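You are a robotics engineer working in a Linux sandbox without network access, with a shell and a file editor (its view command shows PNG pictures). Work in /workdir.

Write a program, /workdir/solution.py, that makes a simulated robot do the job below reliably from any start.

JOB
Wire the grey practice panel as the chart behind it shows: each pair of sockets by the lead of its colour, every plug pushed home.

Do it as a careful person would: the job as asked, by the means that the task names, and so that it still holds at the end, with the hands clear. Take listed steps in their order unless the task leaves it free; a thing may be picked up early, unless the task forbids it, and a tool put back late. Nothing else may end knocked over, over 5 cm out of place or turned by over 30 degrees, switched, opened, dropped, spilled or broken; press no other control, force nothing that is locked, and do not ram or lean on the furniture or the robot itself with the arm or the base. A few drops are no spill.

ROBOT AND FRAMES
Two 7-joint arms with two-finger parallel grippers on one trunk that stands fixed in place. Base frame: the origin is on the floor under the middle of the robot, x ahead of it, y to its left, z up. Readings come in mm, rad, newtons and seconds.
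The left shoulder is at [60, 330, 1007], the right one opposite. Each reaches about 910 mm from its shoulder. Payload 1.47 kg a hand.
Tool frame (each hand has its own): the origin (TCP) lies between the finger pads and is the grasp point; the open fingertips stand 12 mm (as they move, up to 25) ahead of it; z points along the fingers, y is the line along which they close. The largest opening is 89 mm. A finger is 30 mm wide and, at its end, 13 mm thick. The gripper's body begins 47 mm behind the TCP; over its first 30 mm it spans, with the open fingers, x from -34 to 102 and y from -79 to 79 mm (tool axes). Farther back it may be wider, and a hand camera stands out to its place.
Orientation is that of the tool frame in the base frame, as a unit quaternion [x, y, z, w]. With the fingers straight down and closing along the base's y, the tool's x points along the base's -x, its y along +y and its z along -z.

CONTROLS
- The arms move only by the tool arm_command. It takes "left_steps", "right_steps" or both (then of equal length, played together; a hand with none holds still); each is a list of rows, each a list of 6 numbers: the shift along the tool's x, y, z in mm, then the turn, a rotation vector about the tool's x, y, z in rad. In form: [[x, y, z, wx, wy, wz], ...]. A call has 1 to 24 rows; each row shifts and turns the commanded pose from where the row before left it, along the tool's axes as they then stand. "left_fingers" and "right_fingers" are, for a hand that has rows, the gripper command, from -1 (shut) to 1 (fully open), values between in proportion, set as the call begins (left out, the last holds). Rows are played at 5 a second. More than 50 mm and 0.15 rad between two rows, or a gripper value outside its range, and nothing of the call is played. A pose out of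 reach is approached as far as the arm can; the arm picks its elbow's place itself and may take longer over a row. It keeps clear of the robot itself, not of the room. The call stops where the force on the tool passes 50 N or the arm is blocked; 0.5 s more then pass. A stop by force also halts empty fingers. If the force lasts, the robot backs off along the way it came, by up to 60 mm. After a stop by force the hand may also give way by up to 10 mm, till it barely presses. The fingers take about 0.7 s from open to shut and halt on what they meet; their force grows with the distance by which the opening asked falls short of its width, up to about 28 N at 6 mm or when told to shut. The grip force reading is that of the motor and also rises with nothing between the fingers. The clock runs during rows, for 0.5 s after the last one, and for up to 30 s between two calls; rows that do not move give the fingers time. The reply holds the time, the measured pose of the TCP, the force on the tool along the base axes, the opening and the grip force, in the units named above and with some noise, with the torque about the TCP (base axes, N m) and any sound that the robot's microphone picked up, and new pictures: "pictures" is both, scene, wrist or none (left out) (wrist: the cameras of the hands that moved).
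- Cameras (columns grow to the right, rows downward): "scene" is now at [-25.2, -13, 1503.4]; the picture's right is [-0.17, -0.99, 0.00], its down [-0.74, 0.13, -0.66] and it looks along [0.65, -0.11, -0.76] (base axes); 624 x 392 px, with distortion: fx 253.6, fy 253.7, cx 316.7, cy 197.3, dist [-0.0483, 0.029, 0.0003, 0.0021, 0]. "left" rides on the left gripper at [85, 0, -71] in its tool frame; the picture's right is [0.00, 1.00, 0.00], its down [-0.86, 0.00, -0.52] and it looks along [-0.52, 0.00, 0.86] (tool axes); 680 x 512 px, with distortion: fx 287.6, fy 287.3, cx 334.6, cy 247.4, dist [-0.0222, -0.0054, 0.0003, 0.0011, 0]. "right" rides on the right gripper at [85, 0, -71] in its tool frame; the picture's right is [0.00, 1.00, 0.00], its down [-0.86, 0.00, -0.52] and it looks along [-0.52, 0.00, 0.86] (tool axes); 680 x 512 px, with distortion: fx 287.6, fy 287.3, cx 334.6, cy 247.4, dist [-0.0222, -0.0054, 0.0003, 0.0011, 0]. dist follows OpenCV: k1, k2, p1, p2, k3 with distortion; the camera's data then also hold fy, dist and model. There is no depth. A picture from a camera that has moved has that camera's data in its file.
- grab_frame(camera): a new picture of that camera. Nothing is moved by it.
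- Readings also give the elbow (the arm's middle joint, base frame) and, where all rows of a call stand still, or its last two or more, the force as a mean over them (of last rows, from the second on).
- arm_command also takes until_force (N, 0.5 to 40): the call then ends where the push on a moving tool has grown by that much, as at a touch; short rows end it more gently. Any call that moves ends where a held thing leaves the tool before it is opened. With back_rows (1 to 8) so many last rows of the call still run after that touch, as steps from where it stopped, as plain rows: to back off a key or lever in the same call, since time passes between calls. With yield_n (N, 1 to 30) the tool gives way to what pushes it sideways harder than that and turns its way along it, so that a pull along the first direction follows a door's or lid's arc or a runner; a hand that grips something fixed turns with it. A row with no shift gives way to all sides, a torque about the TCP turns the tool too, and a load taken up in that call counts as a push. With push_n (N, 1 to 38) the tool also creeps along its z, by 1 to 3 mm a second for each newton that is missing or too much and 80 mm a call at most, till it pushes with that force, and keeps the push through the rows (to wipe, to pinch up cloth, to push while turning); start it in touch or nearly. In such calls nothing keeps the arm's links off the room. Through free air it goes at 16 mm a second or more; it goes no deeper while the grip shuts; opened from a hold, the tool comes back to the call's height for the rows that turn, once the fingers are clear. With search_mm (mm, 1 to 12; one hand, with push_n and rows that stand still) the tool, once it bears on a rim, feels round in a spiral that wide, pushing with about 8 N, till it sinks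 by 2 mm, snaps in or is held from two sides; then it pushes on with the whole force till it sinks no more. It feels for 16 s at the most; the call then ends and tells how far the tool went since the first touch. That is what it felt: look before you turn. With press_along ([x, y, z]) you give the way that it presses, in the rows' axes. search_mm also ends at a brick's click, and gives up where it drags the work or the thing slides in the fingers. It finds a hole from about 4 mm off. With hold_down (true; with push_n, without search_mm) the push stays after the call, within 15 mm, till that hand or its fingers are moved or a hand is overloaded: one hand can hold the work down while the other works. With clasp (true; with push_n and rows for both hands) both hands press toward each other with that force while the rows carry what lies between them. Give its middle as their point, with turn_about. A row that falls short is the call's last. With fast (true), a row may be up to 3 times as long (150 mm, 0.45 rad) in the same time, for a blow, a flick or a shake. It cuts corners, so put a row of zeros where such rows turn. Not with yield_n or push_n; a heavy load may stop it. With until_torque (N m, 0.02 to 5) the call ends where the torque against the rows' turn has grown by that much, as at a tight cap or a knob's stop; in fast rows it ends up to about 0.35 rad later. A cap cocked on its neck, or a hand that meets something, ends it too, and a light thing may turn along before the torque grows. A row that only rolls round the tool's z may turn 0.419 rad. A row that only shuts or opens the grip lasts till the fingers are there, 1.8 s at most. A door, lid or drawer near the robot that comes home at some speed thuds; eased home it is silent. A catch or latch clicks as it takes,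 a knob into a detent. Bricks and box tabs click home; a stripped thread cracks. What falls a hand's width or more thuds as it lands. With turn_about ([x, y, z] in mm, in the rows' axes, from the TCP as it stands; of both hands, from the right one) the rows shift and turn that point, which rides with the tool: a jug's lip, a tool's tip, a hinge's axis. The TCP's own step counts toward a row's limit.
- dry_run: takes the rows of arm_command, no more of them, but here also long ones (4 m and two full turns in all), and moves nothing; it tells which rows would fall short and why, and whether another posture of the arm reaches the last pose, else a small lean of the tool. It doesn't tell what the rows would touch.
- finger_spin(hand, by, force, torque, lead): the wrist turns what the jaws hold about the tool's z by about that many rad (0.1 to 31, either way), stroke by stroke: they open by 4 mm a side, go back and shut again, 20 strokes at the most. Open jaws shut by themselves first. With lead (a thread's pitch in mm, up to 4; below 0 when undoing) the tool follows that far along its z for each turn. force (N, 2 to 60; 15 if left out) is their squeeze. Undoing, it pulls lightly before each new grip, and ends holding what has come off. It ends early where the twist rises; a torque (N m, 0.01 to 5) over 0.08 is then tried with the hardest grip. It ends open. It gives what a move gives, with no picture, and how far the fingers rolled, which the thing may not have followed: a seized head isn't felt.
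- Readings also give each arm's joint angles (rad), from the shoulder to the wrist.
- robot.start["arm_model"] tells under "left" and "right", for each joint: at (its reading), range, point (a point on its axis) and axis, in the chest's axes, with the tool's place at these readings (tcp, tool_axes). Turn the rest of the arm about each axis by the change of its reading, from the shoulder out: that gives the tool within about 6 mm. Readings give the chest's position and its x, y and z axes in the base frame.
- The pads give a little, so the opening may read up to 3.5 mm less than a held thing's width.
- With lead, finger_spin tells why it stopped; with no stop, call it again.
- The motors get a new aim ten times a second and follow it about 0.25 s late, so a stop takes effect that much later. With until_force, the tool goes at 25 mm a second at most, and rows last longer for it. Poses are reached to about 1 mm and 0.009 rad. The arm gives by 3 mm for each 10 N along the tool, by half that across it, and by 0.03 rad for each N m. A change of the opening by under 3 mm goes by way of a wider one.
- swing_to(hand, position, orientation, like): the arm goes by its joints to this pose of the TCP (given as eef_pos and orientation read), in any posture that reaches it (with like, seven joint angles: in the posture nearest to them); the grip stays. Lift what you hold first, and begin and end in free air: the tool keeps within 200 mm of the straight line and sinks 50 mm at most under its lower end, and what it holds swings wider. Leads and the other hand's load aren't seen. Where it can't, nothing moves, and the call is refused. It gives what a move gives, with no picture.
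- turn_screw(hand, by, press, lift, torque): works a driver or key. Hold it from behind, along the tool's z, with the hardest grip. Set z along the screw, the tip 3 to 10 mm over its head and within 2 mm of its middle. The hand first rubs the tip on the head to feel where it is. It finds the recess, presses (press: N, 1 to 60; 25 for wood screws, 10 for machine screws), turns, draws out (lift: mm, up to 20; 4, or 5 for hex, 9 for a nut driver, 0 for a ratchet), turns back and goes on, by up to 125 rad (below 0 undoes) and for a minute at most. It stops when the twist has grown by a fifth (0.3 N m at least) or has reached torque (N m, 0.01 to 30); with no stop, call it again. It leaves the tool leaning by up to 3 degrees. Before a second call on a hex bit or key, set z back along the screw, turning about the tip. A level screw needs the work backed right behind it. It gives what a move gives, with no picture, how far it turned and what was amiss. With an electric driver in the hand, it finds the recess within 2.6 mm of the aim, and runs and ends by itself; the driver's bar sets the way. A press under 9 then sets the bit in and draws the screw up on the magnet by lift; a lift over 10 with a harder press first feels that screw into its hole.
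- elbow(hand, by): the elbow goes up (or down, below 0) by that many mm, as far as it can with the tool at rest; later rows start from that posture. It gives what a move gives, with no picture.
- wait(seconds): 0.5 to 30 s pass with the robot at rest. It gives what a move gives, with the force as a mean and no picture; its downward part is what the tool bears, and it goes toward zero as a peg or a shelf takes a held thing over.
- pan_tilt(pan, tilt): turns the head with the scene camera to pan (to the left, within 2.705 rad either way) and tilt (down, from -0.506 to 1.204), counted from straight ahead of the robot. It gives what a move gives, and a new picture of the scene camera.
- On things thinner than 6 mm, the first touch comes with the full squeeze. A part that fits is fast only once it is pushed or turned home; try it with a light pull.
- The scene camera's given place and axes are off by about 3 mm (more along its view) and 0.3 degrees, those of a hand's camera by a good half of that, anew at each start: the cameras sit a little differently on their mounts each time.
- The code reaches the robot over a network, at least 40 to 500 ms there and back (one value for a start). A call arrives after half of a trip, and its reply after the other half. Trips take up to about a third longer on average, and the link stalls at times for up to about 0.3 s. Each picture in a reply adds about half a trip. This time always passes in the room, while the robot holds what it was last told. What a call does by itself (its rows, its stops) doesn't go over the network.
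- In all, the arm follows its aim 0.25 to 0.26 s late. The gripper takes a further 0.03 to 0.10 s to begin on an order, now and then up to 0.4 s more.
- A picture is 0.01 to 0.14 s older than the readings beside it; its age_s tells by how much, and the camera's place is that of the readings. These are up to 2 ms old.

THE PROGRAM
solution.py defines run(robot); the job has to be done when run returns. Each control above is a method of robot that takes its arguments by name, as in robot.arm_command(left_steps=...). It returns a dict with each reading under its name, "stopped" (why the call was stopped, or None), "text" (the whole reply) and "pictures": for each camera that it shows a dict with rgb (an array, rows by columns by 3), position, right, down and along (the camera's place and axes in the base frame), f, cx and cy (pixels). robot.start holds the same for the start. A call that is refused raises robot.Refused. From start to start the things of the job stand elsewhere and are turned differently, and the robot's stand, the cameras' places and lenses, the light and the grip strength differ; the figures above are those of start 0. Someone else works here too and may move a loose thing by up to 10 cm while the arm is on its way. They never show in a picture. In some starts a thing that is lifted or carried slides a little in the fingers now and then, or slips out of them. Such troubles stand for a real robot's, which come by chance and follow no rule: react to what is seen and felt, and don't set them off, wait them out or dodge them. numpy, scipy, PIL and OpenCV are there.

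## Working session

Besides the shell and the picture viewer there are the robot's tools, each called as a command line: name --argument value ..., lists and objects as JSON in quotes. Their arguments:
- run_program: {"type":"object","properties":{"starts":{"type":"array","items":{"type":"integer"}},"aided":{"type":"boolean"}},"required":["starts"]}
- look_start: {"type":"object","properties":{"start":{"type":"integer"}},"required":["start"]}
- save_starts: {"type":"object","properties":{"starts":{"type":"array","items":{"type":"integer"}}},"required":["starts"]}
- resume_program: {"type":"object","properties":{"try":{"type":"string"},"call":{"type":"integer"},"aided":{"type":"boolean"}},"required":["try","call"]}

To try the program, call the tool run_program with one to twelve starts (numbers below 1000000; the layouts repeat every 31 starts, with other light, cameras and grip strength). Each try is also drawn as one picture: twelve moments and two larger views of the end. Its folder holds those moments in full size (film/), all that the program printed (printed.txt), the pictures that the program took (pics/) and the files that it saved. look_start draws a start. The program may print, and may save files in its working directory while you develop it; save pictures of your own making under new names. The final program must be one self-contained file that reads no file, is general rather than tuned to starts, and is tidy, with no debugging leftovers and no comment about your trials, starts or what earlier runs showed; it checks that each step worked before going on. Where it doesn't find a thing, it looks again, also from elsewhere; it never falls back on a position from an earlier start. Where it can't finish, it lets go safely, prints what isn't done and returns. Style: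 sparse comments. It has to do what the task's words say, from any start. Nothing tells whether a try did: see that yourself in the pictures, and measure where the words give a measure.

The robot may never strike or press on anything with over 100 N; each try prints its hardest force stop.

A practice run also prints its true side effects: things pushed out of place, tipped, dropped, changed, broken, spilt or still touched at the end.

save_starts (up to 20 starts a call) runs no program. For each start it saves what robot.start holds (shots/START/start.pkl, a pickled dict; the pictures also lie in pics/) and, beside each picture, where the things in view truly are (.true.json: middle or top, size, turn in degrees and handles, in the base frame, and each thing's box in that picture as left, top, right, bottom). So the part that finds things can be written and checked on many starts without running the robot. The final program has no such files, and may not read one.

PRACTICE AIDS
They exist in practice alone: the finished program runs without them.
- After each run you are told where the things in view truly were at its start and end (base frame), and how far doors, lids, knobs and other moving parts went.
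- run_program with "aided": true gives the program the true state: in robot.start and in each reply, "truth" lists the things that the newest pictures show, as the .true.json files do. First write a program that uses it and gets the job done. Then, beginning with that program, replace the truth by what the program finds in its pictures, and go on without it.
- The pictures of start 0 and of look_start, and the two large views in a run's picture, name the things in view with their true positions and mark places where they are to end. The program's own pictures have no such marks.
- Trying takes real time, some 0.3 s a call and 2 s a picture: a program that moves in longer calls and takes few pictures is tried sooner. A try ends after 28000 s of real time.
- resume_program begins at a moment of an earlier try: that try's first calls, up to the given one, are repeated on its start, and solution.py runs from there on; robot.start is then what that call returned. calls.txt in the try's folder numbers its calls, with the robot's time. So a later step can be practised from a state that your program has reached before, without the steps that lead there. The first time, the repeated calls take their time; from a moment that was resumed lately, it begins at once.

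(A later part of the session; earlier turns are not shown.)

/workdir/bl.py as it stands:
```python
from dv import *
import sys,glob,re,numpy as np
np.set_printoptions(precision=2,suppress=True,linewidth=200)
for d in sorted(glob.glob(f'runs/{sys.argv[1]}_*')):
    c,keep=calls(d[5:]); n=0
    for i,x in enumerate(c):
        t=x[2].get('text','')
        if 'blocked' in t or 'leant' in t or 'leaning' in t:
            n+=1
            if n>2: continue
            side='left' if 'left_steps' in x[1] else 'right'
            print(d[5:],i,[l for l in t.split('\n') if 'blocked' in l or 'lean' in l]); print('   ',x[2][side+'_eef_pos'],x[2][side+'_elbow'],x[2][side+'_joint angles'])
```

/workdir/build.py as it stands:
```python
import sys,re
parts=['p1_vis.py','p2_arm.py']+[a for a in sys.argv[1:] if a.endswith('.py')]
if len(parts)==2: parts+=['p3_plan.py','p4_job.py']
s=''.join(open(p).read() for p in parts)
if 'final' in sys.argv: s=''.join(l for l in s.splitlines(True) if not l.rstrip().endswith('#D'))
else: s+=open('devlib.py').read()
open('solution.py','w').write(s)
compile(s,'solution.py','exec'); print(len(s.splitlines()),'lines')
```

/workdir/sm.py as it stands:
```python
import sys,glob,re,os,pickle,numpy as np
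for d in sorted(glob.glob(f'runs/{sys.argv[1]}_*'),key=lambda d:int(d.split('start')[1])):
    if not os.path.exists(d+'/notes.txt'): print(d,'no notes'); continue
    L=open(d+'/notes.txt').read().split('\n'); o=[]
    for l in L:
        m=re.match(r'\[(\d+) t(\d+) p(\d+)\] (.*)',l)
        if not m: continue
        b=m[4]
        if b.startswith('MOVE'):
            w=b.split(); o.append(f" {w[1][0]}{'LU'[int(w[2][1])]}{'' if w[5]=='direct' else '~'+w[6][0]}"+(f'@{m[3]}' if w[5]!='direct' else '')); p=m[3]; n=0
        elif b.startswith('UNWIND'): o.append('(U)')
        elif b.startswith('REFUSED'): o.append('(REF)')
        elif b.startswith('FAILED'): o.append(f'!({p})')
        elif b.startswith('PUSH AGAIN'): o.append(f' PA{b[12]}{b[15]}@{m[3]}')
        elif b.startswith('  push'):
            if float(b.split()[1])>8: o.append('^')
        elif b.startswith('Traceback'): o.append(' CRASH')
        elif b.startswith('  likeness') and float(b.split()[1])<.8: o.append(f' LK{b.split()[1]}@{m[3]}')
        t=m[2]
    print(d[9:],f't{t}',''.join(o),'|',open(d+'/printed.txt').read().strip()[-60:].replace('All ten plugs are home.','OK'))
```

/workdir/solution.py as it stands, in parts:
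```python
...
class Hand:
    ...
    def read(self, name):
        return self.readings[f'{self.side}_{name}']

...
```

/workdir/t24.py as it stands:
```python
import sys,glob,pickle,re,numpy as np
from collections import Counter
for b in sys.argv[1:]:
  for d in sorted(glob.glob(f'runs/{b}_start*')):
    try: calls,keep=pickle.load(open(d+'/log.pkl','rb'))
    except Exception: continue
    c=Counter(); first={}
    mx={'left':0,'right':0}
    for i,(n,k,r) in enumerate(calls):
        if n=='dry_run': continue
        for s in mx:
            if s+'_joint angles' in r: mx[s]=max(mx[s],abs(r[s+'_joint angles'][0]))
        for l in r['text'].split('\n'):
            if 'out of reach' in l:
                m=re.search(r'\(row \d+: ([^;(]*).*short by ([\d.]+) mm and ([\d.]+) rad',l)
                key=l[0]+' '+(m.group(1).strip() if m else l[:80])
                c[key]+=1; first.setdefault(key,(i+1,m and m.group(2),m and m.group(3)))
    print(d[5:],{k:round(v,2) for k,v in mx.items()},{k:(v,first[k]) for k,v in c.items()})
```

View /workdir/runs/023_start61/film.png

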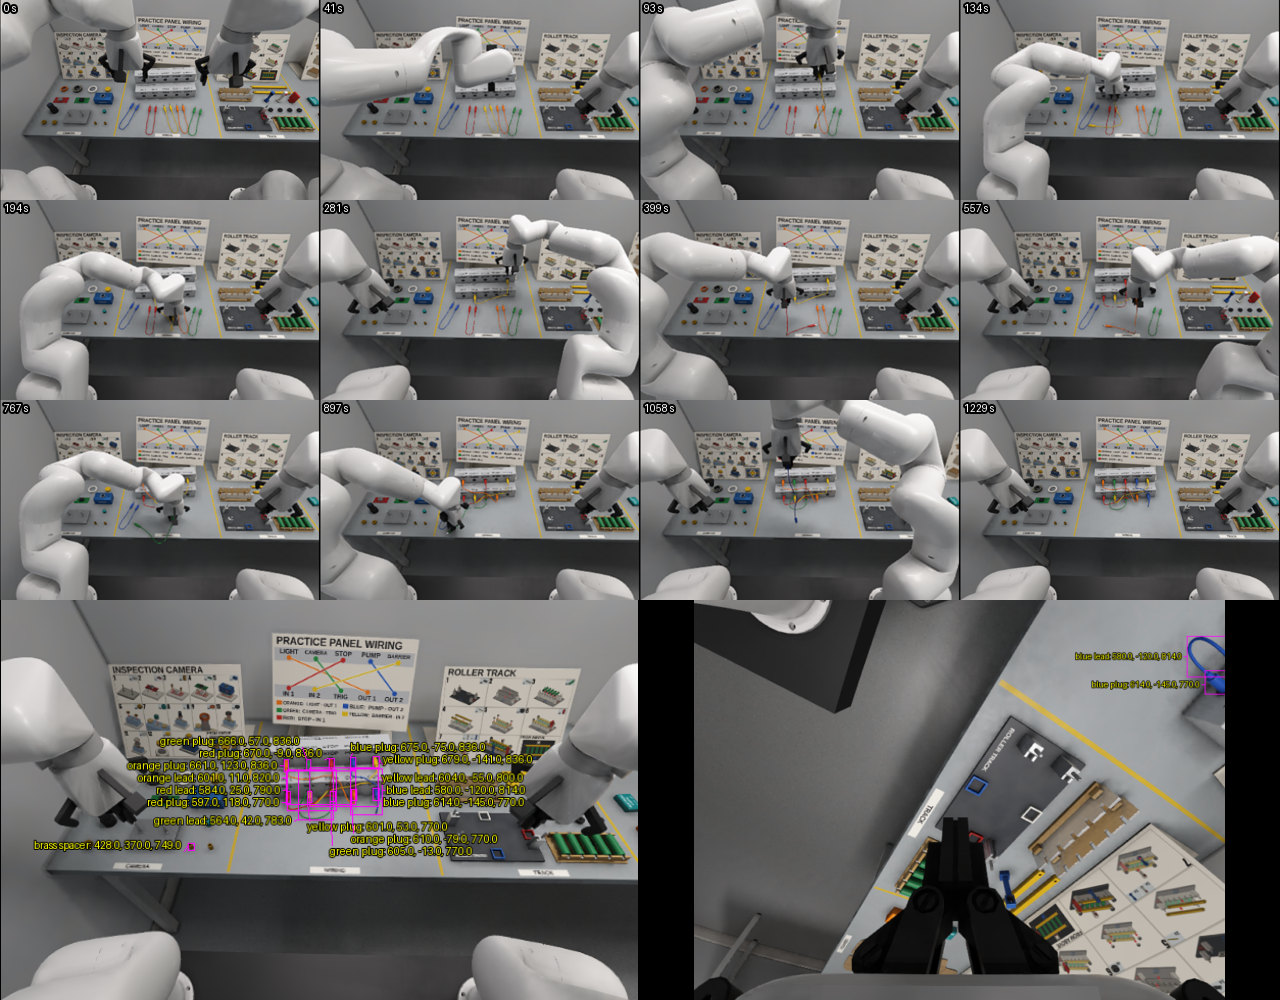

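```bash
cd /workdir && python3 build.py final && grep -c '"""\|#' solution.py && grep -n '"""\|#' solution.py | cut -c1-150; awk 'length>120' solution.py | wc -l; python3 -m pyflakes solution.py 2>&1 | head; sed -n 333,360p p1_vis.py
```

```text
1567 lines
84
1:"""Wires the practice panel as the chart behind it shows."""
10:# Lengths are in mm and angles in degrees.
18:ROWS = ((0., 30.), (65., 96.))      # each row's set-back and socket height
24:BARREL, FRONT, REAR, TAIL, PIN = 6.5, 13., -19., -29., 29.      # along the plug, from its middle
25:SEEN_FRONT, SEEN_REAR = 19.6, -20.6                             # where a held barrel's outline ends
69:    """A hand camera's picture, with its pixels sorted by lead colour."""
85:        """The camera's place and axes, given its mount's shift and turn in the tool frame."""
141:        """The pixels of a mask, and where their sight lines meet the table."""
164:        """Signed distance to a colour's outline (inside positive), and where it cannot be told."""
174:    """The panel's pose; its own axes run into the sockets, to the left and up from its front foot."""
192:        """Height of the table or the panel under the points."""
201:    """How much each place looks like a dark socket on a light face."""
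214:    """The best of all poses on a grid, by the sockets that they would explain."""
238:    """Sight lines to the sockets' rims, in camera axes, and the rims' middles in panel axes."""
260:    """Refines a pose on the sockets' rims; also tells how many rim points agree with it."""
276:    """How a camera really sits on its hand, from views of the panel at different hand turns."""
290:    """The print and the edges on the panel's tops, by which it is followed when plugs hide its sockets."""
332:    """Each colour's lower and upper socket, from the chart's two rows of five dots."""
363:    """The yellow lines on the table left and right of the panel, each as a point and its outward normal."""
384:    """Rows of: place along the plug, across it, round its rim, past its end; distance from its outline."""
399:    """Misfit of plugs' outlines to a colour's outline, and which of the samples can be judged."""
411:    # Seen from its end, the barrel covers some of what is behind it.
422:    """From 1 for a plug that fits every outline down to -1; unseen parts count for little."""
448:        """The pose that best fits the views; hold weighs moves ahead, aside and up, then turn and tilt."""
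478:    """How far a plug between the fingers has slipped ahead and aside, and how far its pin has risen."""
493:    # The camera looks at it from behind, so a plug that points up looks longer.
501:    """How much wider the dark band between a plug's front and its socket's rim looks than it should."""
525:    """Places along the cable that leaves a plug, each with the way to it."""
540:    """A lead's line from a plug to its middle; where it is lost from sight, it is taken to run straight on."""
549:    """The area of the largest unbroken patch of a colour about a place."""
558:    """Where two lines cross as seen from above, in order along the first."""
572:    """Pixels on the middle lines of a colour's patches, with the patches' half widths."""
588:    """Points on a lead's middle line that the views agree on, and its radius at each."""
625:    """The plug that best explains the outlines about a point; one lying flat is the likelier."""
645:    """A colour's plugs other than the known ones, tried wherever its lead is as thick as a plug."""
669:POSTURE = [-.18, -.71, 0, 2.47, 0, 1.39, -2.28]     # parked: elbow up, wrist clear of its stop
673:    """Fingers down and the camera behind them, then pitched forward and turned by yaw."""
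689:    """One arm. Its yaw is counted without wrapping, as the wrist can turn more than half a turn."""
739:        """Follows the path; tells whether it got through without a stop."""
745:        """Takes out what is left of the way to a pose."""
766:        """The heading as a yaw on the side to which the wrist is free to turn."""
771:        """The pose, brought sideways toward the shoulder if it is too far from it."""
791:        """Whether the shoulder has wound up or the elbow has swung outward, where a wall may stand."""
797:        """Goes by the joints; tells whether the robot would."""
808:        """Turns the shoulder half round, with the hand where it is, if it is nearing its stop."""
823:HOME = 13.                  # a plug's middle stands so far before the face when it is home
824:BACK, REACH = 8.5, 19.5     # the TCP's place behind and above a held plug's middle
827:FLIGHT = TABLE + 372        # a lead held this high by one plug hangs clear of the table
828:HANG = 58.                  # its other plug then hangs so far behind the TCP
832:    """The work place: the table before the panel as first seen, between its tapes."""
843:    """What a set of views shows of the leads."""
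862:        """The plug of this colour in a socket, if there is one."""
879:        """How far each seated plug stands out beyond the usual, where its front can be seen."""
897:        """How badly each other loose lead would be caught up if a lead were lifted by this plug."""
905:                # Passing under a lead and then over it hooks it; the other way round, it slips out.
926:    """The points near a pose as ahead of it, left of it, and their heights."""
932:    """From 0 to 1, how far points reach into an upright shaft standing on each place."""
940:    """Whether the gripper would meet the panel or its upper plugs, at each shift from a pose."""
952:    """Where the fingers close on a lead, and the way in and out past the other cables."""
963:        # Beside a close neighbour, the near finger keeps close to the plug.
969:        # The fingertips stop just above the table, or above a cable that passes under them.
1000:        # Before it is lifted, the plug is drawn back from under what hangs over its front.
1021:    """Pinches on the cable near a loose plug or, if none is seen, far from the seated one."""
1042:    """Where to lay a plug down: in the clear, in the hands' reach, and within its lead's length."""
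1064:    """The way down to a pose before a socket: past the cables there, or in from beneath one that hugs the face."""
1077:    """The order in which the fewest leads must be drawn from under others, or from under finished loops."""
1098:    """Cost and way of lifting a lead clear by one plug and setting its other plug down well before the panel."""
1129:LIGHT, PULL = 4., 4.                # N
1131:AIM = 1.                            # the hand sinks by this much as it pushes
1132:HOPS = (((0, 0), (2.3, 0), (-2.3, 0), (0, 2.3), (0, -2.3), (0, -5)),      # for each row: left and up
1141:    """A hand takes a lead by a grip, toward a socket; if not direct, it only lays it down nearer."""
1242:        """The leads yet to be wired, in order; one that is begun is finished first."""
1248:        """All that could be done next, the best first. A lead's lower plug goes in before its upper."""
1271:        # A twisted lead hangs close to the face, where a later plug would pinch it.
1288:        """The hand's pose with a held plug home in a socket."""
1337:        """Makes a move; tells how far aside the next plug is to be looked for."""
1360:        """The grip as planned again with a view from above it; None if the lead is no longer there."""
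1406:        """Draws the held lead out and along the path. Where it catches, it is brought back."""
1464:        """The hand's pose with the held plug home; None if the plug sits badly or the panel has moved."""
1482:        """Pushes along a line into a socket; tells whether the plug was heard to snap home."""
1492:        """Tries the pin at its socket's middle, then round it; tells whether it went in."""
1512:                # The plug has jammed askew; let go, it straightens in its socket.
1521:        """Takes a plug that stands in its socket once more and pushes it home."""
1533:        """Opens the fingers and lifts them; where a cable clings, tries again wider and from beside."""
0
python3.13: No module named pyflakes
    dots, colours = [], []
    for k in range(len(COLOURS)):
        inside = depth_inside((view.label == k) & ~view.hidden)
        cores = (inside >= 2.2) & (inside > .75 * cv2.dilate(inside, np.ones((9, 9), np.uint8)))
        _, _, stats, middles = cv2.connectedComponentsWithStats(cores.astype(np.uint8))
        small = middles[1:][stats[1:, cv2.CC_STAT_AREA] < 80]
        dots += list(small)
        colours += [k] * len(small)
    if len(dots) < 10:
        return None
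    rays, colours = view.rays(dots), np.array(colours)
    flat = rays[:, 1:] / rays[:, :1]
    tree, rows = cKDTree(flat), []
    for a, b in itertools.permutations(range(len(flat)), 2):
        span = flat[a] - flat[b]
        if .25 < span[0] < 1.6 and abs(span[1]) < .15 * span[0]:
            off, row = tree.query(np.linspace(flat[a], flat[b], 5))
            if off.max() < .035 * span[0] and len(set(colours[row])) == 5:
                rows.append((off.max() / span[0], row))
    rows.sort(key=lambda found: found[0])
    for (_, lower), (_, upper) in itertools.permutations(rows, 2):
        rise = flat[upper] - flat[lower]
        width = flat[lower[0], 0] - flat[lower[4], 0]
        if (rise[:, 1] > .12 * width).all() and (np.abs(rise[:, 0]) < .15 * width).all():
            return {k: ((0, list(colours[lower]).index(k)), (1, list(colours[upper]).index(k)))
                    for k in range(len(COLOURS))}
    return None
```

```bash
cd /workdir && python3 - <<'E'
import ast,re
s=open('solution.py').read(); t=ast.parse(s)
names=set()
for n in ast.walk(t):
    if isinstance(n,(ast.FunctionDef,ast.ClassDef)): names.add(n.name)
    if isinstance(n,ast.Name) and isinstance(n.ctx,ast.Store): names.add(n.id)
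    if isinstance(n,ast.Attribute) and isinstance(n.ctx,ast.Store): names.add(n.attr)
    if isinstance(n,ast.arg): names.add(n.arg)
print([n for n in names if len(re.findall(r'\b'+n+r'\b',s))<2])
# unused locals/args
for f in ast.walk(t):
    if isinstance(f,ast.FunctionDef):
        st={n.id for n in ast.walk(f) if isinstance(n,ast.Name) and isinstance(n.ctx,ast.Store)}|{a.arg for a in f.args.args}
        ld={n.id for n in ast.walk(f) if isinstance(n,ast.Name) and isinstance(n.ctx,ast.Load)}
        if st-ld-{'_','self'}: print(f.name,st-ld-{'_','self'})
at={n.attr for n in ast.walk(t) if isinstance(n,ast.Attribute) and isinstance(n.ctx,ast.Store)}-{n.attr for n in ast.walk(t) if isinstance(n,ast.Attribute) and isinstance(n.ctx,ast.Load)}
print(at)
E
python3 build.py
```

```text
[]
set()
1623 lines
```

run_program --starts '[66,67,68,69,70,71,72,73,74,75,76,77]' --aided true

```text
start 66: the program ran to its end; ended at 885 s after 366 calls; force stops 0; side effects: none; picture: runs/024_start66/film.png
truly, at the start (base frame, mm): blue lead middle [532.0, 273.0, 743.0]; blue plug middle [630.0, 291.0, 746.0], turned -89.0 degrees; blue plug middle [630.0, 256.0, 746.0], turned -89.0 degrees; red lead middle [431.0, 94.0, 743.0]; red plug middle [523.0, 133.0, 746.0], turned -72.0 degrees; red plug middle [529.0, 110.0, 746.0], turned -73.0 degrees; yellow lead middle [431.0, 34.0, 743.0]; yellow plug middle [527.0, 34.0, 746.0], turned -105.0 degrees; yellow plug middle [530.0, 4.0, 746.0], turned -99.0 degrees; orange lead middle [440.0, -68.0, 744.0]; orange plug middle [535.0, -34.0, 746.0], turned -81.0 degrees; orange plug middle [538.0, -68.0, 746.0], turned -80.0 degrees; green lead middle [452.0, -115.0, 744.0]; green plug middle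 [545.0, -120.0, 746.0], turned -107.0 degrees; green plug middle [549.0, -158.0, 746.0], turned -108.0 degrees; brass spacer middle [428.0, 365.0, 749.0], turned -90.0 degrees
truly, at the end (base frame, mm): blue lead middle [574.0, -93.0, 792.0]; blue plug middle [676.0, -52.0, 836.0], turned -85.0 degrees; blue plug middle [617.0, -123.0, 770.0], turned -85.0 degrees; red lead middle [563.0, 51.0, 781.0]; red plug middle [670.0, 14.0, 836.0], turned 95.0 degrees; red plug middle [595.0, 140.0, 770.0], turned -85.0 degrees; yellow lead middle [598.0, -44.0, 782.0]; yellow plug middle [681.0, -118.0, 836.0], turned -86.0 degrees; yellow plug middle [600.0, 74.0, 770.0], turned -85.0 degrees; orange lead middle [570.0, 48.0, 791.0]; orange plug middle [611.0, -57.0, 770.0], turned -86.0 degrees; orange plug middle [659.0, 145.0, 836.0], turned 95.0 degrees; green lead middle [550.0, 62.0, 809.0]; green plug middle [606.0, 8.0, 770.0], turned -85.0 degrees; green plug middle [665.0, 80.0, 836.0], turned 95.0 degrees; brass spacer middle [428.0, 365.0, 749.0], turned -90.0 degrees
All ten plugs are home.

start 67: the program ran to its end; ended at 905 s after 391 calls; force stops 0; side effects: none; picture: runs/024_start67/film.png
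truly, at the start (base frame, mm): blue lead middle [378.0, 169.0, 743.0]; blue plug middle [477.0, 182.0, 746.0], turned -92.0 degrees; blue plug middle [476.0, 147.0, 746.0], turned -92.0 degrees; red lead middle [394.0, 85.0, 743.0]; red plug middle [494.0, 76.0, 746.0], turned -105.0 degrees; red plug middle [485.0, 42.0, 746.0], turned -105.0 degrees; yellow lead middle [402.0, -20.0, 743.0]; yellow plug middle [501.0, -10.0, 746.0], turned -94.0 degrees; yellow plug middle [498.0, -45.0, 746.0], turned -94.0 degrees; orange lead middle [373.0, -96.0, 743.0]; orange plug middle [472.0, -81.0, 746.0], turned -92.0 degrees; orange plug middle [471.0, -116.0, 746.0], turned -92.0 degrees; green lead middle [477.0, -239.0, 743.0]; green plug middle [577.0, -237.0, 746.0], turned -99.0 degrees; green plug middle [571.0, -272.0, 746.0], turned -99.0 degrees; brass spacer middle [378.0, 315.0, 749.0], turned -90.0 degrees
truly, at the end (base frame, mm): blue lead middle [497.0, -101.0, 782.0]; blue plug middle [611.0, -94.0, 836.0], turned -90.0 degrees; blue plug middle [546.0, -161.0, 770.0], turned -90.0 degrees; red lead middle [504.0, 23.0, 776.0]; red plug middle [544.0, 103.0, 770.0], turned -89.0 degrees; red plug middle [610.0, -28.0, 836.0], turned -90.0 degrees; yellow lead middle [514.0, -73.0, 781.0]; yellow plug middle [545.0, 37.0, 770.0], turned -89.0 degrees; yellow plug middle [611.0, -160.0, 836.0], turned -90.0 degrees; orange lead middle [509.0, 16.0, 785.0]; orange plug middle [609.0, 104.0, 836.0], turned -89.0 degrees; orange plug middle [545.0, -94.0, 770.0], turned -90.0 degrees; green lead middle [493.0, 29.0, 787.0]; green plug middle [610.0, 38.0, 836.0], turned -90.0 degrees; green plug middle [545.0, -29.0, 770.0], turned -89.0 degrees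; brass spacer middle [378.0, 370.0, 749.0], turned -90.0 degrees
All ten plugs are home.

start 68: the program ran to its end; ended at 1041 s after 411 calls; force stops 0; side effects: none; picture: runs/024_start68/film.png
truly, at the start (base frame, mm): blue lead middle [389.0, 241.0, 743.0]; blue plug middle [478.0, 287.0, 746.0], turned -72.0 degrees; blue plug middle [488.0, 254.0, 746.0], turned -72.0 degrees; red lead middle [411.0, 168.0, 743.0]; red plug middle [507.0, 198.0, 746.0], turned -83.0 degrees; red plug middle [511.0, 163.0, 746.0], turned -83.0 degrees; yellow lead middle [396.0, 36.0, 744.0]; yellow plug middle [479.0, 90.0, 746.0], turned -66.0 degrees; yellow plug middle [493.0, 58.0, 746.0], turned -68.0 degrees; orange lead middle [399.0, 0.0, 744.0]; orange plug middle [500.0, 3.0, 746.0], turned -98.0 degrees; orange plug middle [494.0, -31.0, 746.0], turned -97.0 degrees; green lead middle [405.0, -148.0, 743.0]; green plug middle [490.0, -96.0, 746.0], turned -69.0 degrees; green plug middle [503.0, -128.0, 746.0], turned -69.0 degrees; brass spacer middle [378.0, 415.0, 749.0], turned -90.0 degrees
truly, at the end (base frame, mm): blue lead middle [507.0, -3.0, 782.0]; blue plug middle [620.0, 8.0, 836.0], turned -87.0 degrees; blue plug middle [558.0, -61.0, 770.0], turned -87.0 degrees; red lead middle [518.0, 113.0, 781.0]; red plug middle [616.0, 74.0, 836.0], turned 93.0 degrees; red plug middle [545.0, 203.0, 770.0], turned -87.0 degrees; yellow lead middle [522.0, 25.0, 782.0]; yellow plug middle [548.0, 137.0, 770.0], turned -87.0 degrees; yellow plug middle [623.0, -58.0, 836.0], turned -88.0 degrees; orange lead middle [514.0, 114.0, 785.0]; orange plug middle [610.0, 206.0, 836.0], turned -87.0 degrees; orange plug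 middle [555.0, 5.0, 770.0], turned -88.0 degrees; green lead middle [498.0, 128.0, 786.0]; green plug middle [613.0, 140.0, 836.0], turned -87.0 degrees; green plug middle [551.0, 71.0, 770.0], turned -87.0 degrees; brass spacer middle [378.0, 415.0, 749.0], turned -90.0 degrees
All ten plugs are home.

start 69: the program ran to its end; ended at 956 s after 391 calls; force stops 0; side effects: none; picture: runs/024_start69/film.png
truly, at the start (base frame, mm): blue lead middle [384.0, 76.0, 743.0]; blue plug middle [480.0, 104.0, 746.0], turned -84.0 degrees; blue plug middle [483.0, 69.0, 746.0], turned -84.0 degrees; red lead middle [402.0, 16.0, 743.0]; red plug middle [500.0, 34.0, 746.0], turned -90.0 degrees; red plug middle [501.0, -1.0, 746.0], turned -90.0 degrees; yellow lead middle [382.0, -104.0, 743.0]; yellow plug middle [475.0, -66.0, 746.0], turned -78.0 degrees; yellow plug middle [482.0, -100.0, 746.0], turned -78.0 degrees; orange lead middle [391.0, -175.0, 743.0]; orange plug middle [486.0, -147.0, 746.0], turned -84.0 degrees; orange plug middle [490.0, -182.0, 746.0], turned -84.0 degrees; green lead middle [482.0, -257.0, 743.0]; green plug middle [577.0, -288.0, 746.0], turned -119.0 degrees; green plug middle [560.0, -319.0, 746.0], turned -119.0 degrees; brass spacer middle [378.0, 265.0, 749.0], turned -90.0 degrees
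truly, at the end (base frame, mm): blue lead middle [521.0, -109.0, 796.0]; blue plug middle [566.0, -176.0, 770.0], turned -88.0 degrees; blue plug middle [628.0, -108.0, 836.0], turned 93.0 degrees; red lead middle [523.0, -1.0, 779.0]; red plug middle [625.0, -42.0, 836.0], turned 93.0 degrees; red plug middle [555.0, 87.0, 770.0], turned -88.0 degrees; yellow lead middle [530.0, -90.0, 783.0]; yellow plug middle [557.0, 21.0, 770.0], turned -87.0 degrees; yellow plug middle [631.0, -174.0, 836.0], turned -88.0 degrees; orange lead middle [526.0, -2.0, 786.0]; orange plug middle [619.0, 90.0, 836.0], turned -87.0 degrees; orange plug middle [563.0, -110.0, 770.0], turned -88.0 degrees; green lead middle [508.0, 13.0, 785.0]; green plug middle [622.0, 24.0, 836.0], turned -87.0 degrees; green plug middle [560.0, -45.0, 770.0], turned -88.0 degrees; brass spacer middle [378.0, 320.0, 749.0], turned -90.0 degrees
All ten plugs are home.

start 70: the program ran to its end; ended at 970 s after 371 calls; force stops 0; side effects: none; picture: runs/024_start70/film.png
truly, at the start (base frame, mm): blue lead middle [450.0, 111.0, 743.0]; blue plug middle [532.0, 168.0, 746.0], turned -65.0 degrees; blue plug middle [547.0, 137.0, 746.0], turned -65.0 degrees; red lead middle [455.0, 58.0, 743.0]; red plug middle [550.0, 90.0, 746.0], turned -83.0 degrees; red plug middle [555.0, 55.0, 746.0], turned -83.0 degrees; yellow lead middle [477.0, 9.0, 743.0]; yellow plug middle [577.0, 11.0, 746.0], turned -99.0 degrees; yellow plug middle [571.0, -23.0, 746.0], turned -99.0 degrees; orange lead middle [457.0, -120.0, 743.0]; orange plug middle [547.0, -78.0, 746.0], turned -75.0 degrees; orange plug middle [556.0, -112.0, 746.0], turned -75.0 degrees; green lead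 middle [479.0, -241.0, 743.0]; green plug middle [575.0, -215.0, 746.0], turned -85.0 degrees; green plug middle [578.0, -250.0, 746.0], turned -85.0 degrees; brass spacer middle [428.0, 315.0, 749.0], turned -90.0 degrees
truly, at the end (base frame, mm): blue lead middle [582.0, -107.0, 797.0]; blue plug middle [686.0, -78.0, 836.0], turned -91.0 degrees; blue plug middle [621.0, -143.0, 770.0], turned -91.0 degrees; red lead middle [592.0, 21.0, 785.0]; red plug middle [687.0, -12.0, 836.0], turned 90.0 degrees; red plug middle [623.0, 120.0, 770.0], turned -90.0 degrees; yellow lead middle [588.0, -55.0, 787.0]; yellow plug middle [686.0, -144.0, 836.0], turned 90.0 degrees; yellow plug middle [623.0, 54.0, 770.0], turned -90.0 degrees; orange lead middle [588.0, 35.0, 785.0]; orange plug middle [688.0, 120.0, 836.0], turned -90.0 degrees; orange plug middle [621.0, -77.0, 770.0], turned -91.0 degrees; green lead middle [576.0, 44.0, 787.0]; green plug middle [622.0, -11.0, 770.0], turned -91.0 degrees; green plug middle [688.0, 54.0, 836.0], turned -91.0 degrees; brass spacer middle [428.0, 370.0, 749.0], turned -90.0 degrees
All ten plugs are home.

start 71: the program ran to its end; ended at 975 s after 394 calls; force stops 0; side effects: none; picture: runs/024_start71/film.png
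truly, at the start (base frame, mm): blue lead middle [429.0, 177.0, 743.0]; blue plug middle [526.0, 156.0, 746.0], turned -112.0 degrees; blue plug middle [513.0, 124.0, 746.0], turned -112.0 degrees; red lead middle [413.0, -2.0, 743.0]; red plug middle [510.0, 27.0, 746.0], turned -83.0 degrees; red plug middle [514.0, -8.0, 746.0], turned -83.0 degrees; yellow lead middle [384.0, -91.0, 743.0]; yellow plug middle [479.0, -58.0, 746.0], turned -81.0 degrees; yellow plug middle [484.0, -93.0, 746.0], turned -81.0 degrees; orange lead middle [373.0, -205.0, 743.0]; orange plug middle [451.0, -142.0, 746.0], turned -62.0 degrees; orange plug middle [468.0, -173.0, 747.0], turned -62.0 degrees; green lead middle [421.0, -234.0, 744.0]; green plug middle [517.0, -260.0, 746.0], turned -117.0 degrees; green plug middle [502.0, -291.0, 746.0], turned -116.0 degrees; practice panel middle [641.0, -97.0, 807.0], turned -89.0 degrees
truly, at the end (base frame, mm): blue lead middle [521.0, -196.0, 797.0]; blue plug middle [629.0, -164.0, 836.0], turned -89.0 degrees; blue plug middle [566.0, -231.0, 770.0], turned -89.0 degrees; red lead middle [519.0, -48.0, 776.0]; red plug middle [560.0, 33.0, 770.0], turned -89.0 degrees; red plug middle [628.0, -98.0, 836.0], turned -89.0 degrees; yellow lead middle [530.0, -144.0, 788.0]; yellow plug middle [561.0, -33.0, 770.0], turned -88.0 degrees; yellow plug middle [631.0, -230.0, 836.0], turned -89.0 degrees; orange lead middle [525.0, -54.0, 788.0]; orange plug middle [625.0, 34.0, 836.0], turned -88.0 degrees; orange plug middle [564.0, -165.0, 770.0], turned -89.0 degrees; green lead middle [510.0, -42.0, 810.0]; green plug middle [563.0, -99.0, 770.0], turned -89.0 degrees; green plug middle [626.0, -32.0, 836.0], turned 91.0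 degrees; brass spacer middle [378.0, 320.0, 749.0], turned -90.0 degrees
All ten plugs are home.

start 72: the program ran to its end; ended at 869 s after 380 calls; force stops 0; side effects: none; picture: runs/024_start72/film.png
truly, at the start (base frame, mm): blue lead middle [599.0, 239.0, 743.0]; blue plug middle [698.0, 247.0, 746.0], turned -96.0 degrees; blue plug middle [695.0, 212.0, 746.0], turned -96.0 degrees; red lead middle [424.0, 48.0, 743.0]; red plug middle [518.0, 82.0, 746.0], turned -80.0 degrees; red plug middle [524.0, 48.0, 746.0], turned -80.0 degrees; yellow lead middle [464.0, -22.0, 743.0]; yellow plug middle [562.0, -2.0, 746.0], turned -89.0 degrees; yellow plug middle [563.0, -37.0, 746.0], turned -89.0 degrees; orange lead middle [416.0, -68.0, 743.0]; orange plug middle [515.0, -75.0, 746.0], turned -105.0 degrees; orange plug middle [507.0, -109.0, 746.0], turned -105.0 degrees; green lead middle [395.0, -197.0, 743.0]; green plug middle [487.0, -158.0, 746.0], turned -77.0 degrees; green plug middle [494.0, -192.0, 746.0], turned -77.0 degrees; brass spacer middle [428.0, 315.0, 749.0], turned -90.0 degrees
truly, at the end (base frame, mm): blue lead middle [560.0, -78.0, 788.0]; blue plug middle [601.0, -142.0, 770.0], turned -90.0 degrees; blue plug middle [666.0, -76.0, 836.0], turned 90.0 degrees; red lead middle [558.0, 43.0, 775.0]; red plug middle [600.0, 122.0, 770.0], turned -90.0 degrees; red plug middle [665.0, -10.0, 836.0], turned -90.0 degrees; yellow lead middle [567.0, -54.0, 784.0]; yellow plug middle [600.0, 56.0, 770.0], turned -89.0 degrees; yellow plug middle [666.0, -142.0, 836.0], turned -90.0 degrees; orange lead middle [567.0, 32.0, 793.0]; orange plug middle [601.0, -76.0, 770.0], turned -90.0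 degrees; orange plug middle [665.0, 122.0, 836.0], turned 90.0 degrees; green lead middle [549.0, 45.0, 814.0]; green plug middle [600.0, -10.0, 770.0], turned -90.0 degrees; green plug middle [665.0, 56.0, 836.0], turned 90.0 degrees; brass spacer middle [428.0, 370.0, 749.0], turned -90.0 degrees
All ten plugs are home.

start 73: the program ran to its end; ended at 834 s after 332 calls; force stops 0; side effects: none; picture: runs/024_start73/film.png
truly, at the start (base frame, mm): blue lead middle [378.0, 165.0, 743.0]; blue plug middle [478.0, 169.0, 746.0], turned -97.0 degrees; blue plug middle [474.0, 134.0, 746.0], turned -97.0 degrees; red lead middle [361.0, 88.0, 743.0]; red plug middle [460.0, 70.0, 746.0], turned -110.0 degrees; red plug middle [448.0, 37.0, 746.0], turned -110.0 degrees; yellow lead middle [393.0, -30.0, 743.0]; yellow plug middle [490.0, -8.0, 746.0], turned -88.0 degrees; yellow plug middle [492.0, -43.0, 746.0], turned -88.0 degrees; orange lead middle [400.0, -112.0, 743.0]; orange plug middle [497.0, -88.0, 746.0], turned -86.0 degrees; orange plug middle [499.0, -123.0, 746.0], turned -86.0 degrees; green lead middle [394.0, -181.0, 743.0]; green plug middle [494.0, -180.0, 746.0], turned -100.0 degrees; green plug middle [488.0, -215.0, 746.0], turned -100.0 degrees; brass spacer middle [378.0, 315.0, 749.0], turned -90.0 degrees
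truly, at the end (base frame, mm): blue lead middle [507.0, -51.0, 797.0]; blue plug middle [550.0, -119.0, 770.0], turned -89.0 degrees; blue plug middle [614.0, -52.0, 836.0], turned 91.0 degrees; red lead middle [510.0, 62.0, 774.0]; red plug middle [546.0, 145.0, 770.0], turned -89.0 degrees; red plug middle [613.0, 14.0, 836.0], turned -89.0 degrees; yellow lead middle [522.0, -33.0, 780.0]; yellow plug middle [615.0, -118.0, 836.0], turned 91.0 degrees; yellow plug middle [547.0, 79.0, 770.0], turned -89.0 degrees; orange lead middle [514.0, 57.0, 791.0]; orange plug middle [549.0, -53.0, 770.0], turned -89.0 degrees; orange plug middle [611.0, 146.0, 836.0], turned 91.0 degrees; green lead middle [496.0, 71.0, 809.0]; green plug middle [548.0, 13.0, 770.0], turned -89.0 degrees; green plug middle [612.0, 80.0, 836.0], turned 91.0 degrees; brass spacer middle [378.0, 370.0, 749.0], turned -90.0 degrees
All ten plugs are home.

start 74: the program ran to its end; ended at 1079 s after 421 calls; force stops 0; side effects: none; picture: runs/024_start74/film.png
truly, at the start (base frame, mm): blue lead middle [440.0, 26.0, 743.0]; blue plug middle [536.0, 53.0, 746.0], turned -84.0 degrees; blue plug middle [539.0, 18.0, 746.0], turned -84.0 degrees; red lead middle [420.0, -75.0, 743.0]; red plug middle [508.0, -27.0, 746.0], turned -71.0 degrees; red plug middle [519.0, -60.0, 746.0], turned -71.0 degrees; yellow lead middle [475.0, -132.0, 743.0]; yellow plug middle [575.0, -120.0, 746.0], turned -93.0 degrees; yellow plug middle [573.0, -155.0, 746.0], turned -93.0 degrees; orange lead middle [545.0, -282.0, 743.0]; orange plug middle [632.0, -292.0, 746.0], turned -87.0 degrees; orange plug middle [634.0, -327.0, 746.0], turned -87.0 degrees; green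 lead middle [455.0, -335.0, 743.0]; green plug middle [550.0, -302.0, 746.0], turned -81.0 degrees; green plug middle [555.0, -337.0, 746.0], turned -81.0 degrees; brass spacer middle [428.0, 215.0, 749.0], turned -90.0 degrees
truly, at the end (base frame, mm): blue lead middle [639.0, -163.0, 815.0]; blue plug middle [621.0, -214.0, 770.0], turned -89.0 degrees; blue plug middle [685.0, -147.0, 836.0], turned -89.0 degrees; red lead middle [585.0, -46.0, 777.0]; red plug middle [617.0, 50.0, 770.0], turned -89.0 degrees; red plug middle [684.0, -81.0, 836.0], turned -89.0 degrees; yellow lead middle [585.0, -127.0, 784.0]; yellow plug middle [618.0, -16.0, 770.0], turned -89.0 degrees; yellow plug middle [687.0, -213.0, 836.0], turned -89.0 degrees; orange lead middle [586.0, -33.0, 784.0]; orange plug middle [682.0, 51.0, 836.0], turned -89.0 degrees; orange plug middle [621.0, -148.0, 770.0], turned -89.0 degrees; green lead middle [569.0, -23.0, 784.0]; green plug middle [683.0, -15.0, 836.0], turned -89.0 degrees; green plug middle [619.0, -82.0, 770.0], turned -89.0 degrees; camera foot middle [468.0, 385.0, 773.0], turned -90.0 degrees
All ten plugs are home.

start 75: the program ran to its end; ended at 881 s after 374 calls; force stops 0; side effects: none; picture: runs/024_start75/film.png
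truly, at the start (base frame, mm): blue lead middle [497.0, 121.0, 743.0]; blue plug middle [596.0, 135.0, 746.0], turned -92.0 degrees; blue plug middle [594.0, 100.0, 746.0], turned -92.0 degrees; red lead middle [461.0, -31.0, 743.0]; red plug middle [561.0, -26.0, 746.0], turned -97.0 degrees; red plug middle [557.0, -61.0, 746.0], turned -97.0 degrees; yellow lead middle [431.0, -106.0, 743.0]; yellow plug middle [531.0, -102.0, 746.0], turned -98.0 degrees; yellow plug middle [527.0, -137.0, 746.0], turned -98.0 degrees; orange lead middle [440.0, -179.0, 743.0]; orange plug middle [540.0, -177.0, 746.0], turned -99.0 degrees; orange plug middle [535.0, -211.0, 746.0], turned -99.0 degrees; green lead middle [463.0, -345.0, 743.0]; green plug middle [551.0, -297.0, 746.0], turned -72.0 degrees; green plug middle [562.0, -330.0, 746.0], turned -72.0 degrees; brass spacer middle [428.0, 215.0, 749.0], turned -90.0 degrees
truly, at the end (base frame, mm): blue lead middle [571.0, -241.0, 795.0]; blue plug middle [675.0, -204.0, 836.0], turned -87.0 degrees; blue plug middle [612.0, -272.0, 770.0], turned -88.0 degrees; red lead middle [564.0, -90.0, 775.0]; red plug middle [602.0, -8.0, 770.0], turned -88.0 degrees; red plug middle [672.0, -138.0, 836.0], turned -88.0 degrees; yellow lead middle [578.0, -186.0, 780.0]; yellow plug middle [605.0, -74.0, 770.0], turned -87.0 degrees; yellow plug middle [677.0, -269.0, 836.0], turned -88.0 degrees; orange lead middle [570.0, -96.0, 785.0]; orange plug middle [667.0, -6.0, 836.0], turned -87.0 degrees; orange plug middle [610.0, -206.0, 770.0], turned -88.0 degrees; green lead middle [569.0, -111.0, 797.0]; green plug middle [669.0, -72.0, 836.0], turned -88.0 degrees; green plug middle [607.0, -140.0, 770.0], turned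 -88.0 degrees; camera foot middle [468.0, 385.0, 773.0], turned -90.0 degrees
All ten plugs are home.

start 76: the program ran to its end; ended at 1121 s after 470 calls; force stops 0; side effects: none; picture: runs/024_start76/film.png
truly, at the start (base frame, mm): blue lead middle [504.0, 306.0, 743.0]; blue plug middle [604.0, 310.0, 746.0], turned -98.0 degrees; blue plug middle [599.0, 275.0, 746.0], turned -98.0 degrees; red lead middle [467.0, 149.0, 743.0]; red plug middle [556.0, 195.0, 746.0], turned -73.0 degrees; red plug middle [567.0, 161.0, 746.0], turned -73.0 degrees; yellow lead middle [448.0, 87.0, 744.0]; yellow plug middle [548.0, 105.0, 747.0], turned -87.0 degrees; yellow plug middle [544.0, 72.0, 747.0], turned -87.0 degrees; orange lead middle [413.0, 56.0, 743.0]; orange plug middle [510.0, 32.0, 747.0], turned -112.0 degrees; orange plug middle [495.0, 0.0, 746.0], turned -117.0 degrees; green lead middle [485.0, -150.0, 743.0]; green plug middle [576.0, -108.0, 746.0], turned -75.0 degrees; green plug middle [584.0, -142.0, 746.0], turned -75.0 degrees; brass spacer middle [428.0, 415.0, 749.0], turned -90.0 degrees
truly, at the end (base frame, mm): blue lead middle [604.0, -41.0, 799.0]; blue plug middle [619.0, -98.0, 770.0], turned -90.0 degrees; blue plug middle [685.0, -32.0, 836.0], turned 89.0 degrees; red lead middle [573.0, 85.0, 798.0]; red plug middle [686.0, 34.0, 836.0], turned 90.0 degrees; red plug middle [622.0, 166.0, 770.0], turned -91.0 degrees; yellow lead middle [590.0, -9.0, 785.0]; yellow plug middle [684.0, -98.0, 836.0], turned 89.0 degrees; yellow plug middle [621.0, 100.0, 770.0], turned -90.0 degrees; orange lead middle [594.0, 80.0, 784.0]; orange plug middle [620.0, -32.0, 770.0], turned -91.0 degrees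; orange plug middle [687.0, 166.0, 836.0], turned 89.0 degrees; green lead middle [605.0, 34.0, 808.0]; green plug middle [686.0, 100.0, 836.0], turned 90.0 degrees; green plug middle [621.0, 34.0, 770.0], turned -91.0 degrees; brass spacer middle [428.0, 415.0, 749.0], turned -90.0 degrees
All ten plugs are home.

start 77: the program ran to its end; ended at 908 s after 392 calls; force stops 0; side effects: none; picture: runs/024_start77/film.png
truly, at the start (base frame, mm): blue lead middle [399.0, 219.0, 743.0]; blue plug middle [498.0, 209.0, 746.0], turned -106.0 degrees; blue plug middle [489.0, 175.0, 746.0], turned -106.0 degrees; red lead middle [448.0, 107.0, 743.0]; red plug middle [547.0, 125.0, 746.0], turned -87.0 degrees; red plug middle [547.0, 90.0, 746.0], turned -92.0 degrees; yellow lead middle [421.0, 69.0, 744.0]; yellow plug middle [513.0, 33.0, 746.0], turned -118.0 degrees; yellow plug middle [501.0, 11.0, 746.0], turned -116.0 degrees; orange lead middle [425.0, -42.0, 743.0]; orange plug middle [525.0, -40.0, 746.0], turned -99.0 degrees; orange plug middle [519.0, -75.0, 746.0], turned -99.0 degrees; green lead middle [558.0, -169.0, 743.0]; green plug middle [648.0, -213.0, 746.0], turned -126.0 degrees; green plug middle [627.0, -241.0, 746.0], turned -126.0 degrees; brass spacer middle [428.0, 365.0, 749.0], turned -90.0 degrees
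truly, at the end (base frame, mm): blue lead middle [565.0, -19.0, 797.0]; blue plug middle [614.0, -84.0, 770.0], turned -85.0 degrees; blue plug middle [674.0, -13.0, 836.0], turned 95.0 degrees; red lead middle [559.0, 94.0, 776.0]; red plug middle [593.0, 179.0, 770.0], turned -85.0 degrees; red plug middle [668.0, 53.0, 836.0], turned -86.0 degrees; yellow lead middle [582.0, 2.0, 779.0]; yellow plug middle [599.0, 114.0, 770.0], turned -85.0 degrees; yellow plug middle [679.0, -79.0, 836.0], turned -86.0 degrees; orange lead middle [567.0, 90.0, 782.0]; orange plug middle [658.0, 184.0, 836.0], turned -85.0 degrees; orange plug middle [609.0, -18.0, 770.0], turned -86.0 degrees; green lead middle [553.0, 94.0, 781.0]; green plug middle [604.0, 48.0, 770.0], turned -86.0 degrees; green plug middle [663.0, 119.0, 836.0], turned -86.0 degrees; brass spacer middle [428.0, 365.0, 749.0], turned -90.0 degrees
All ten plugs are home.
```

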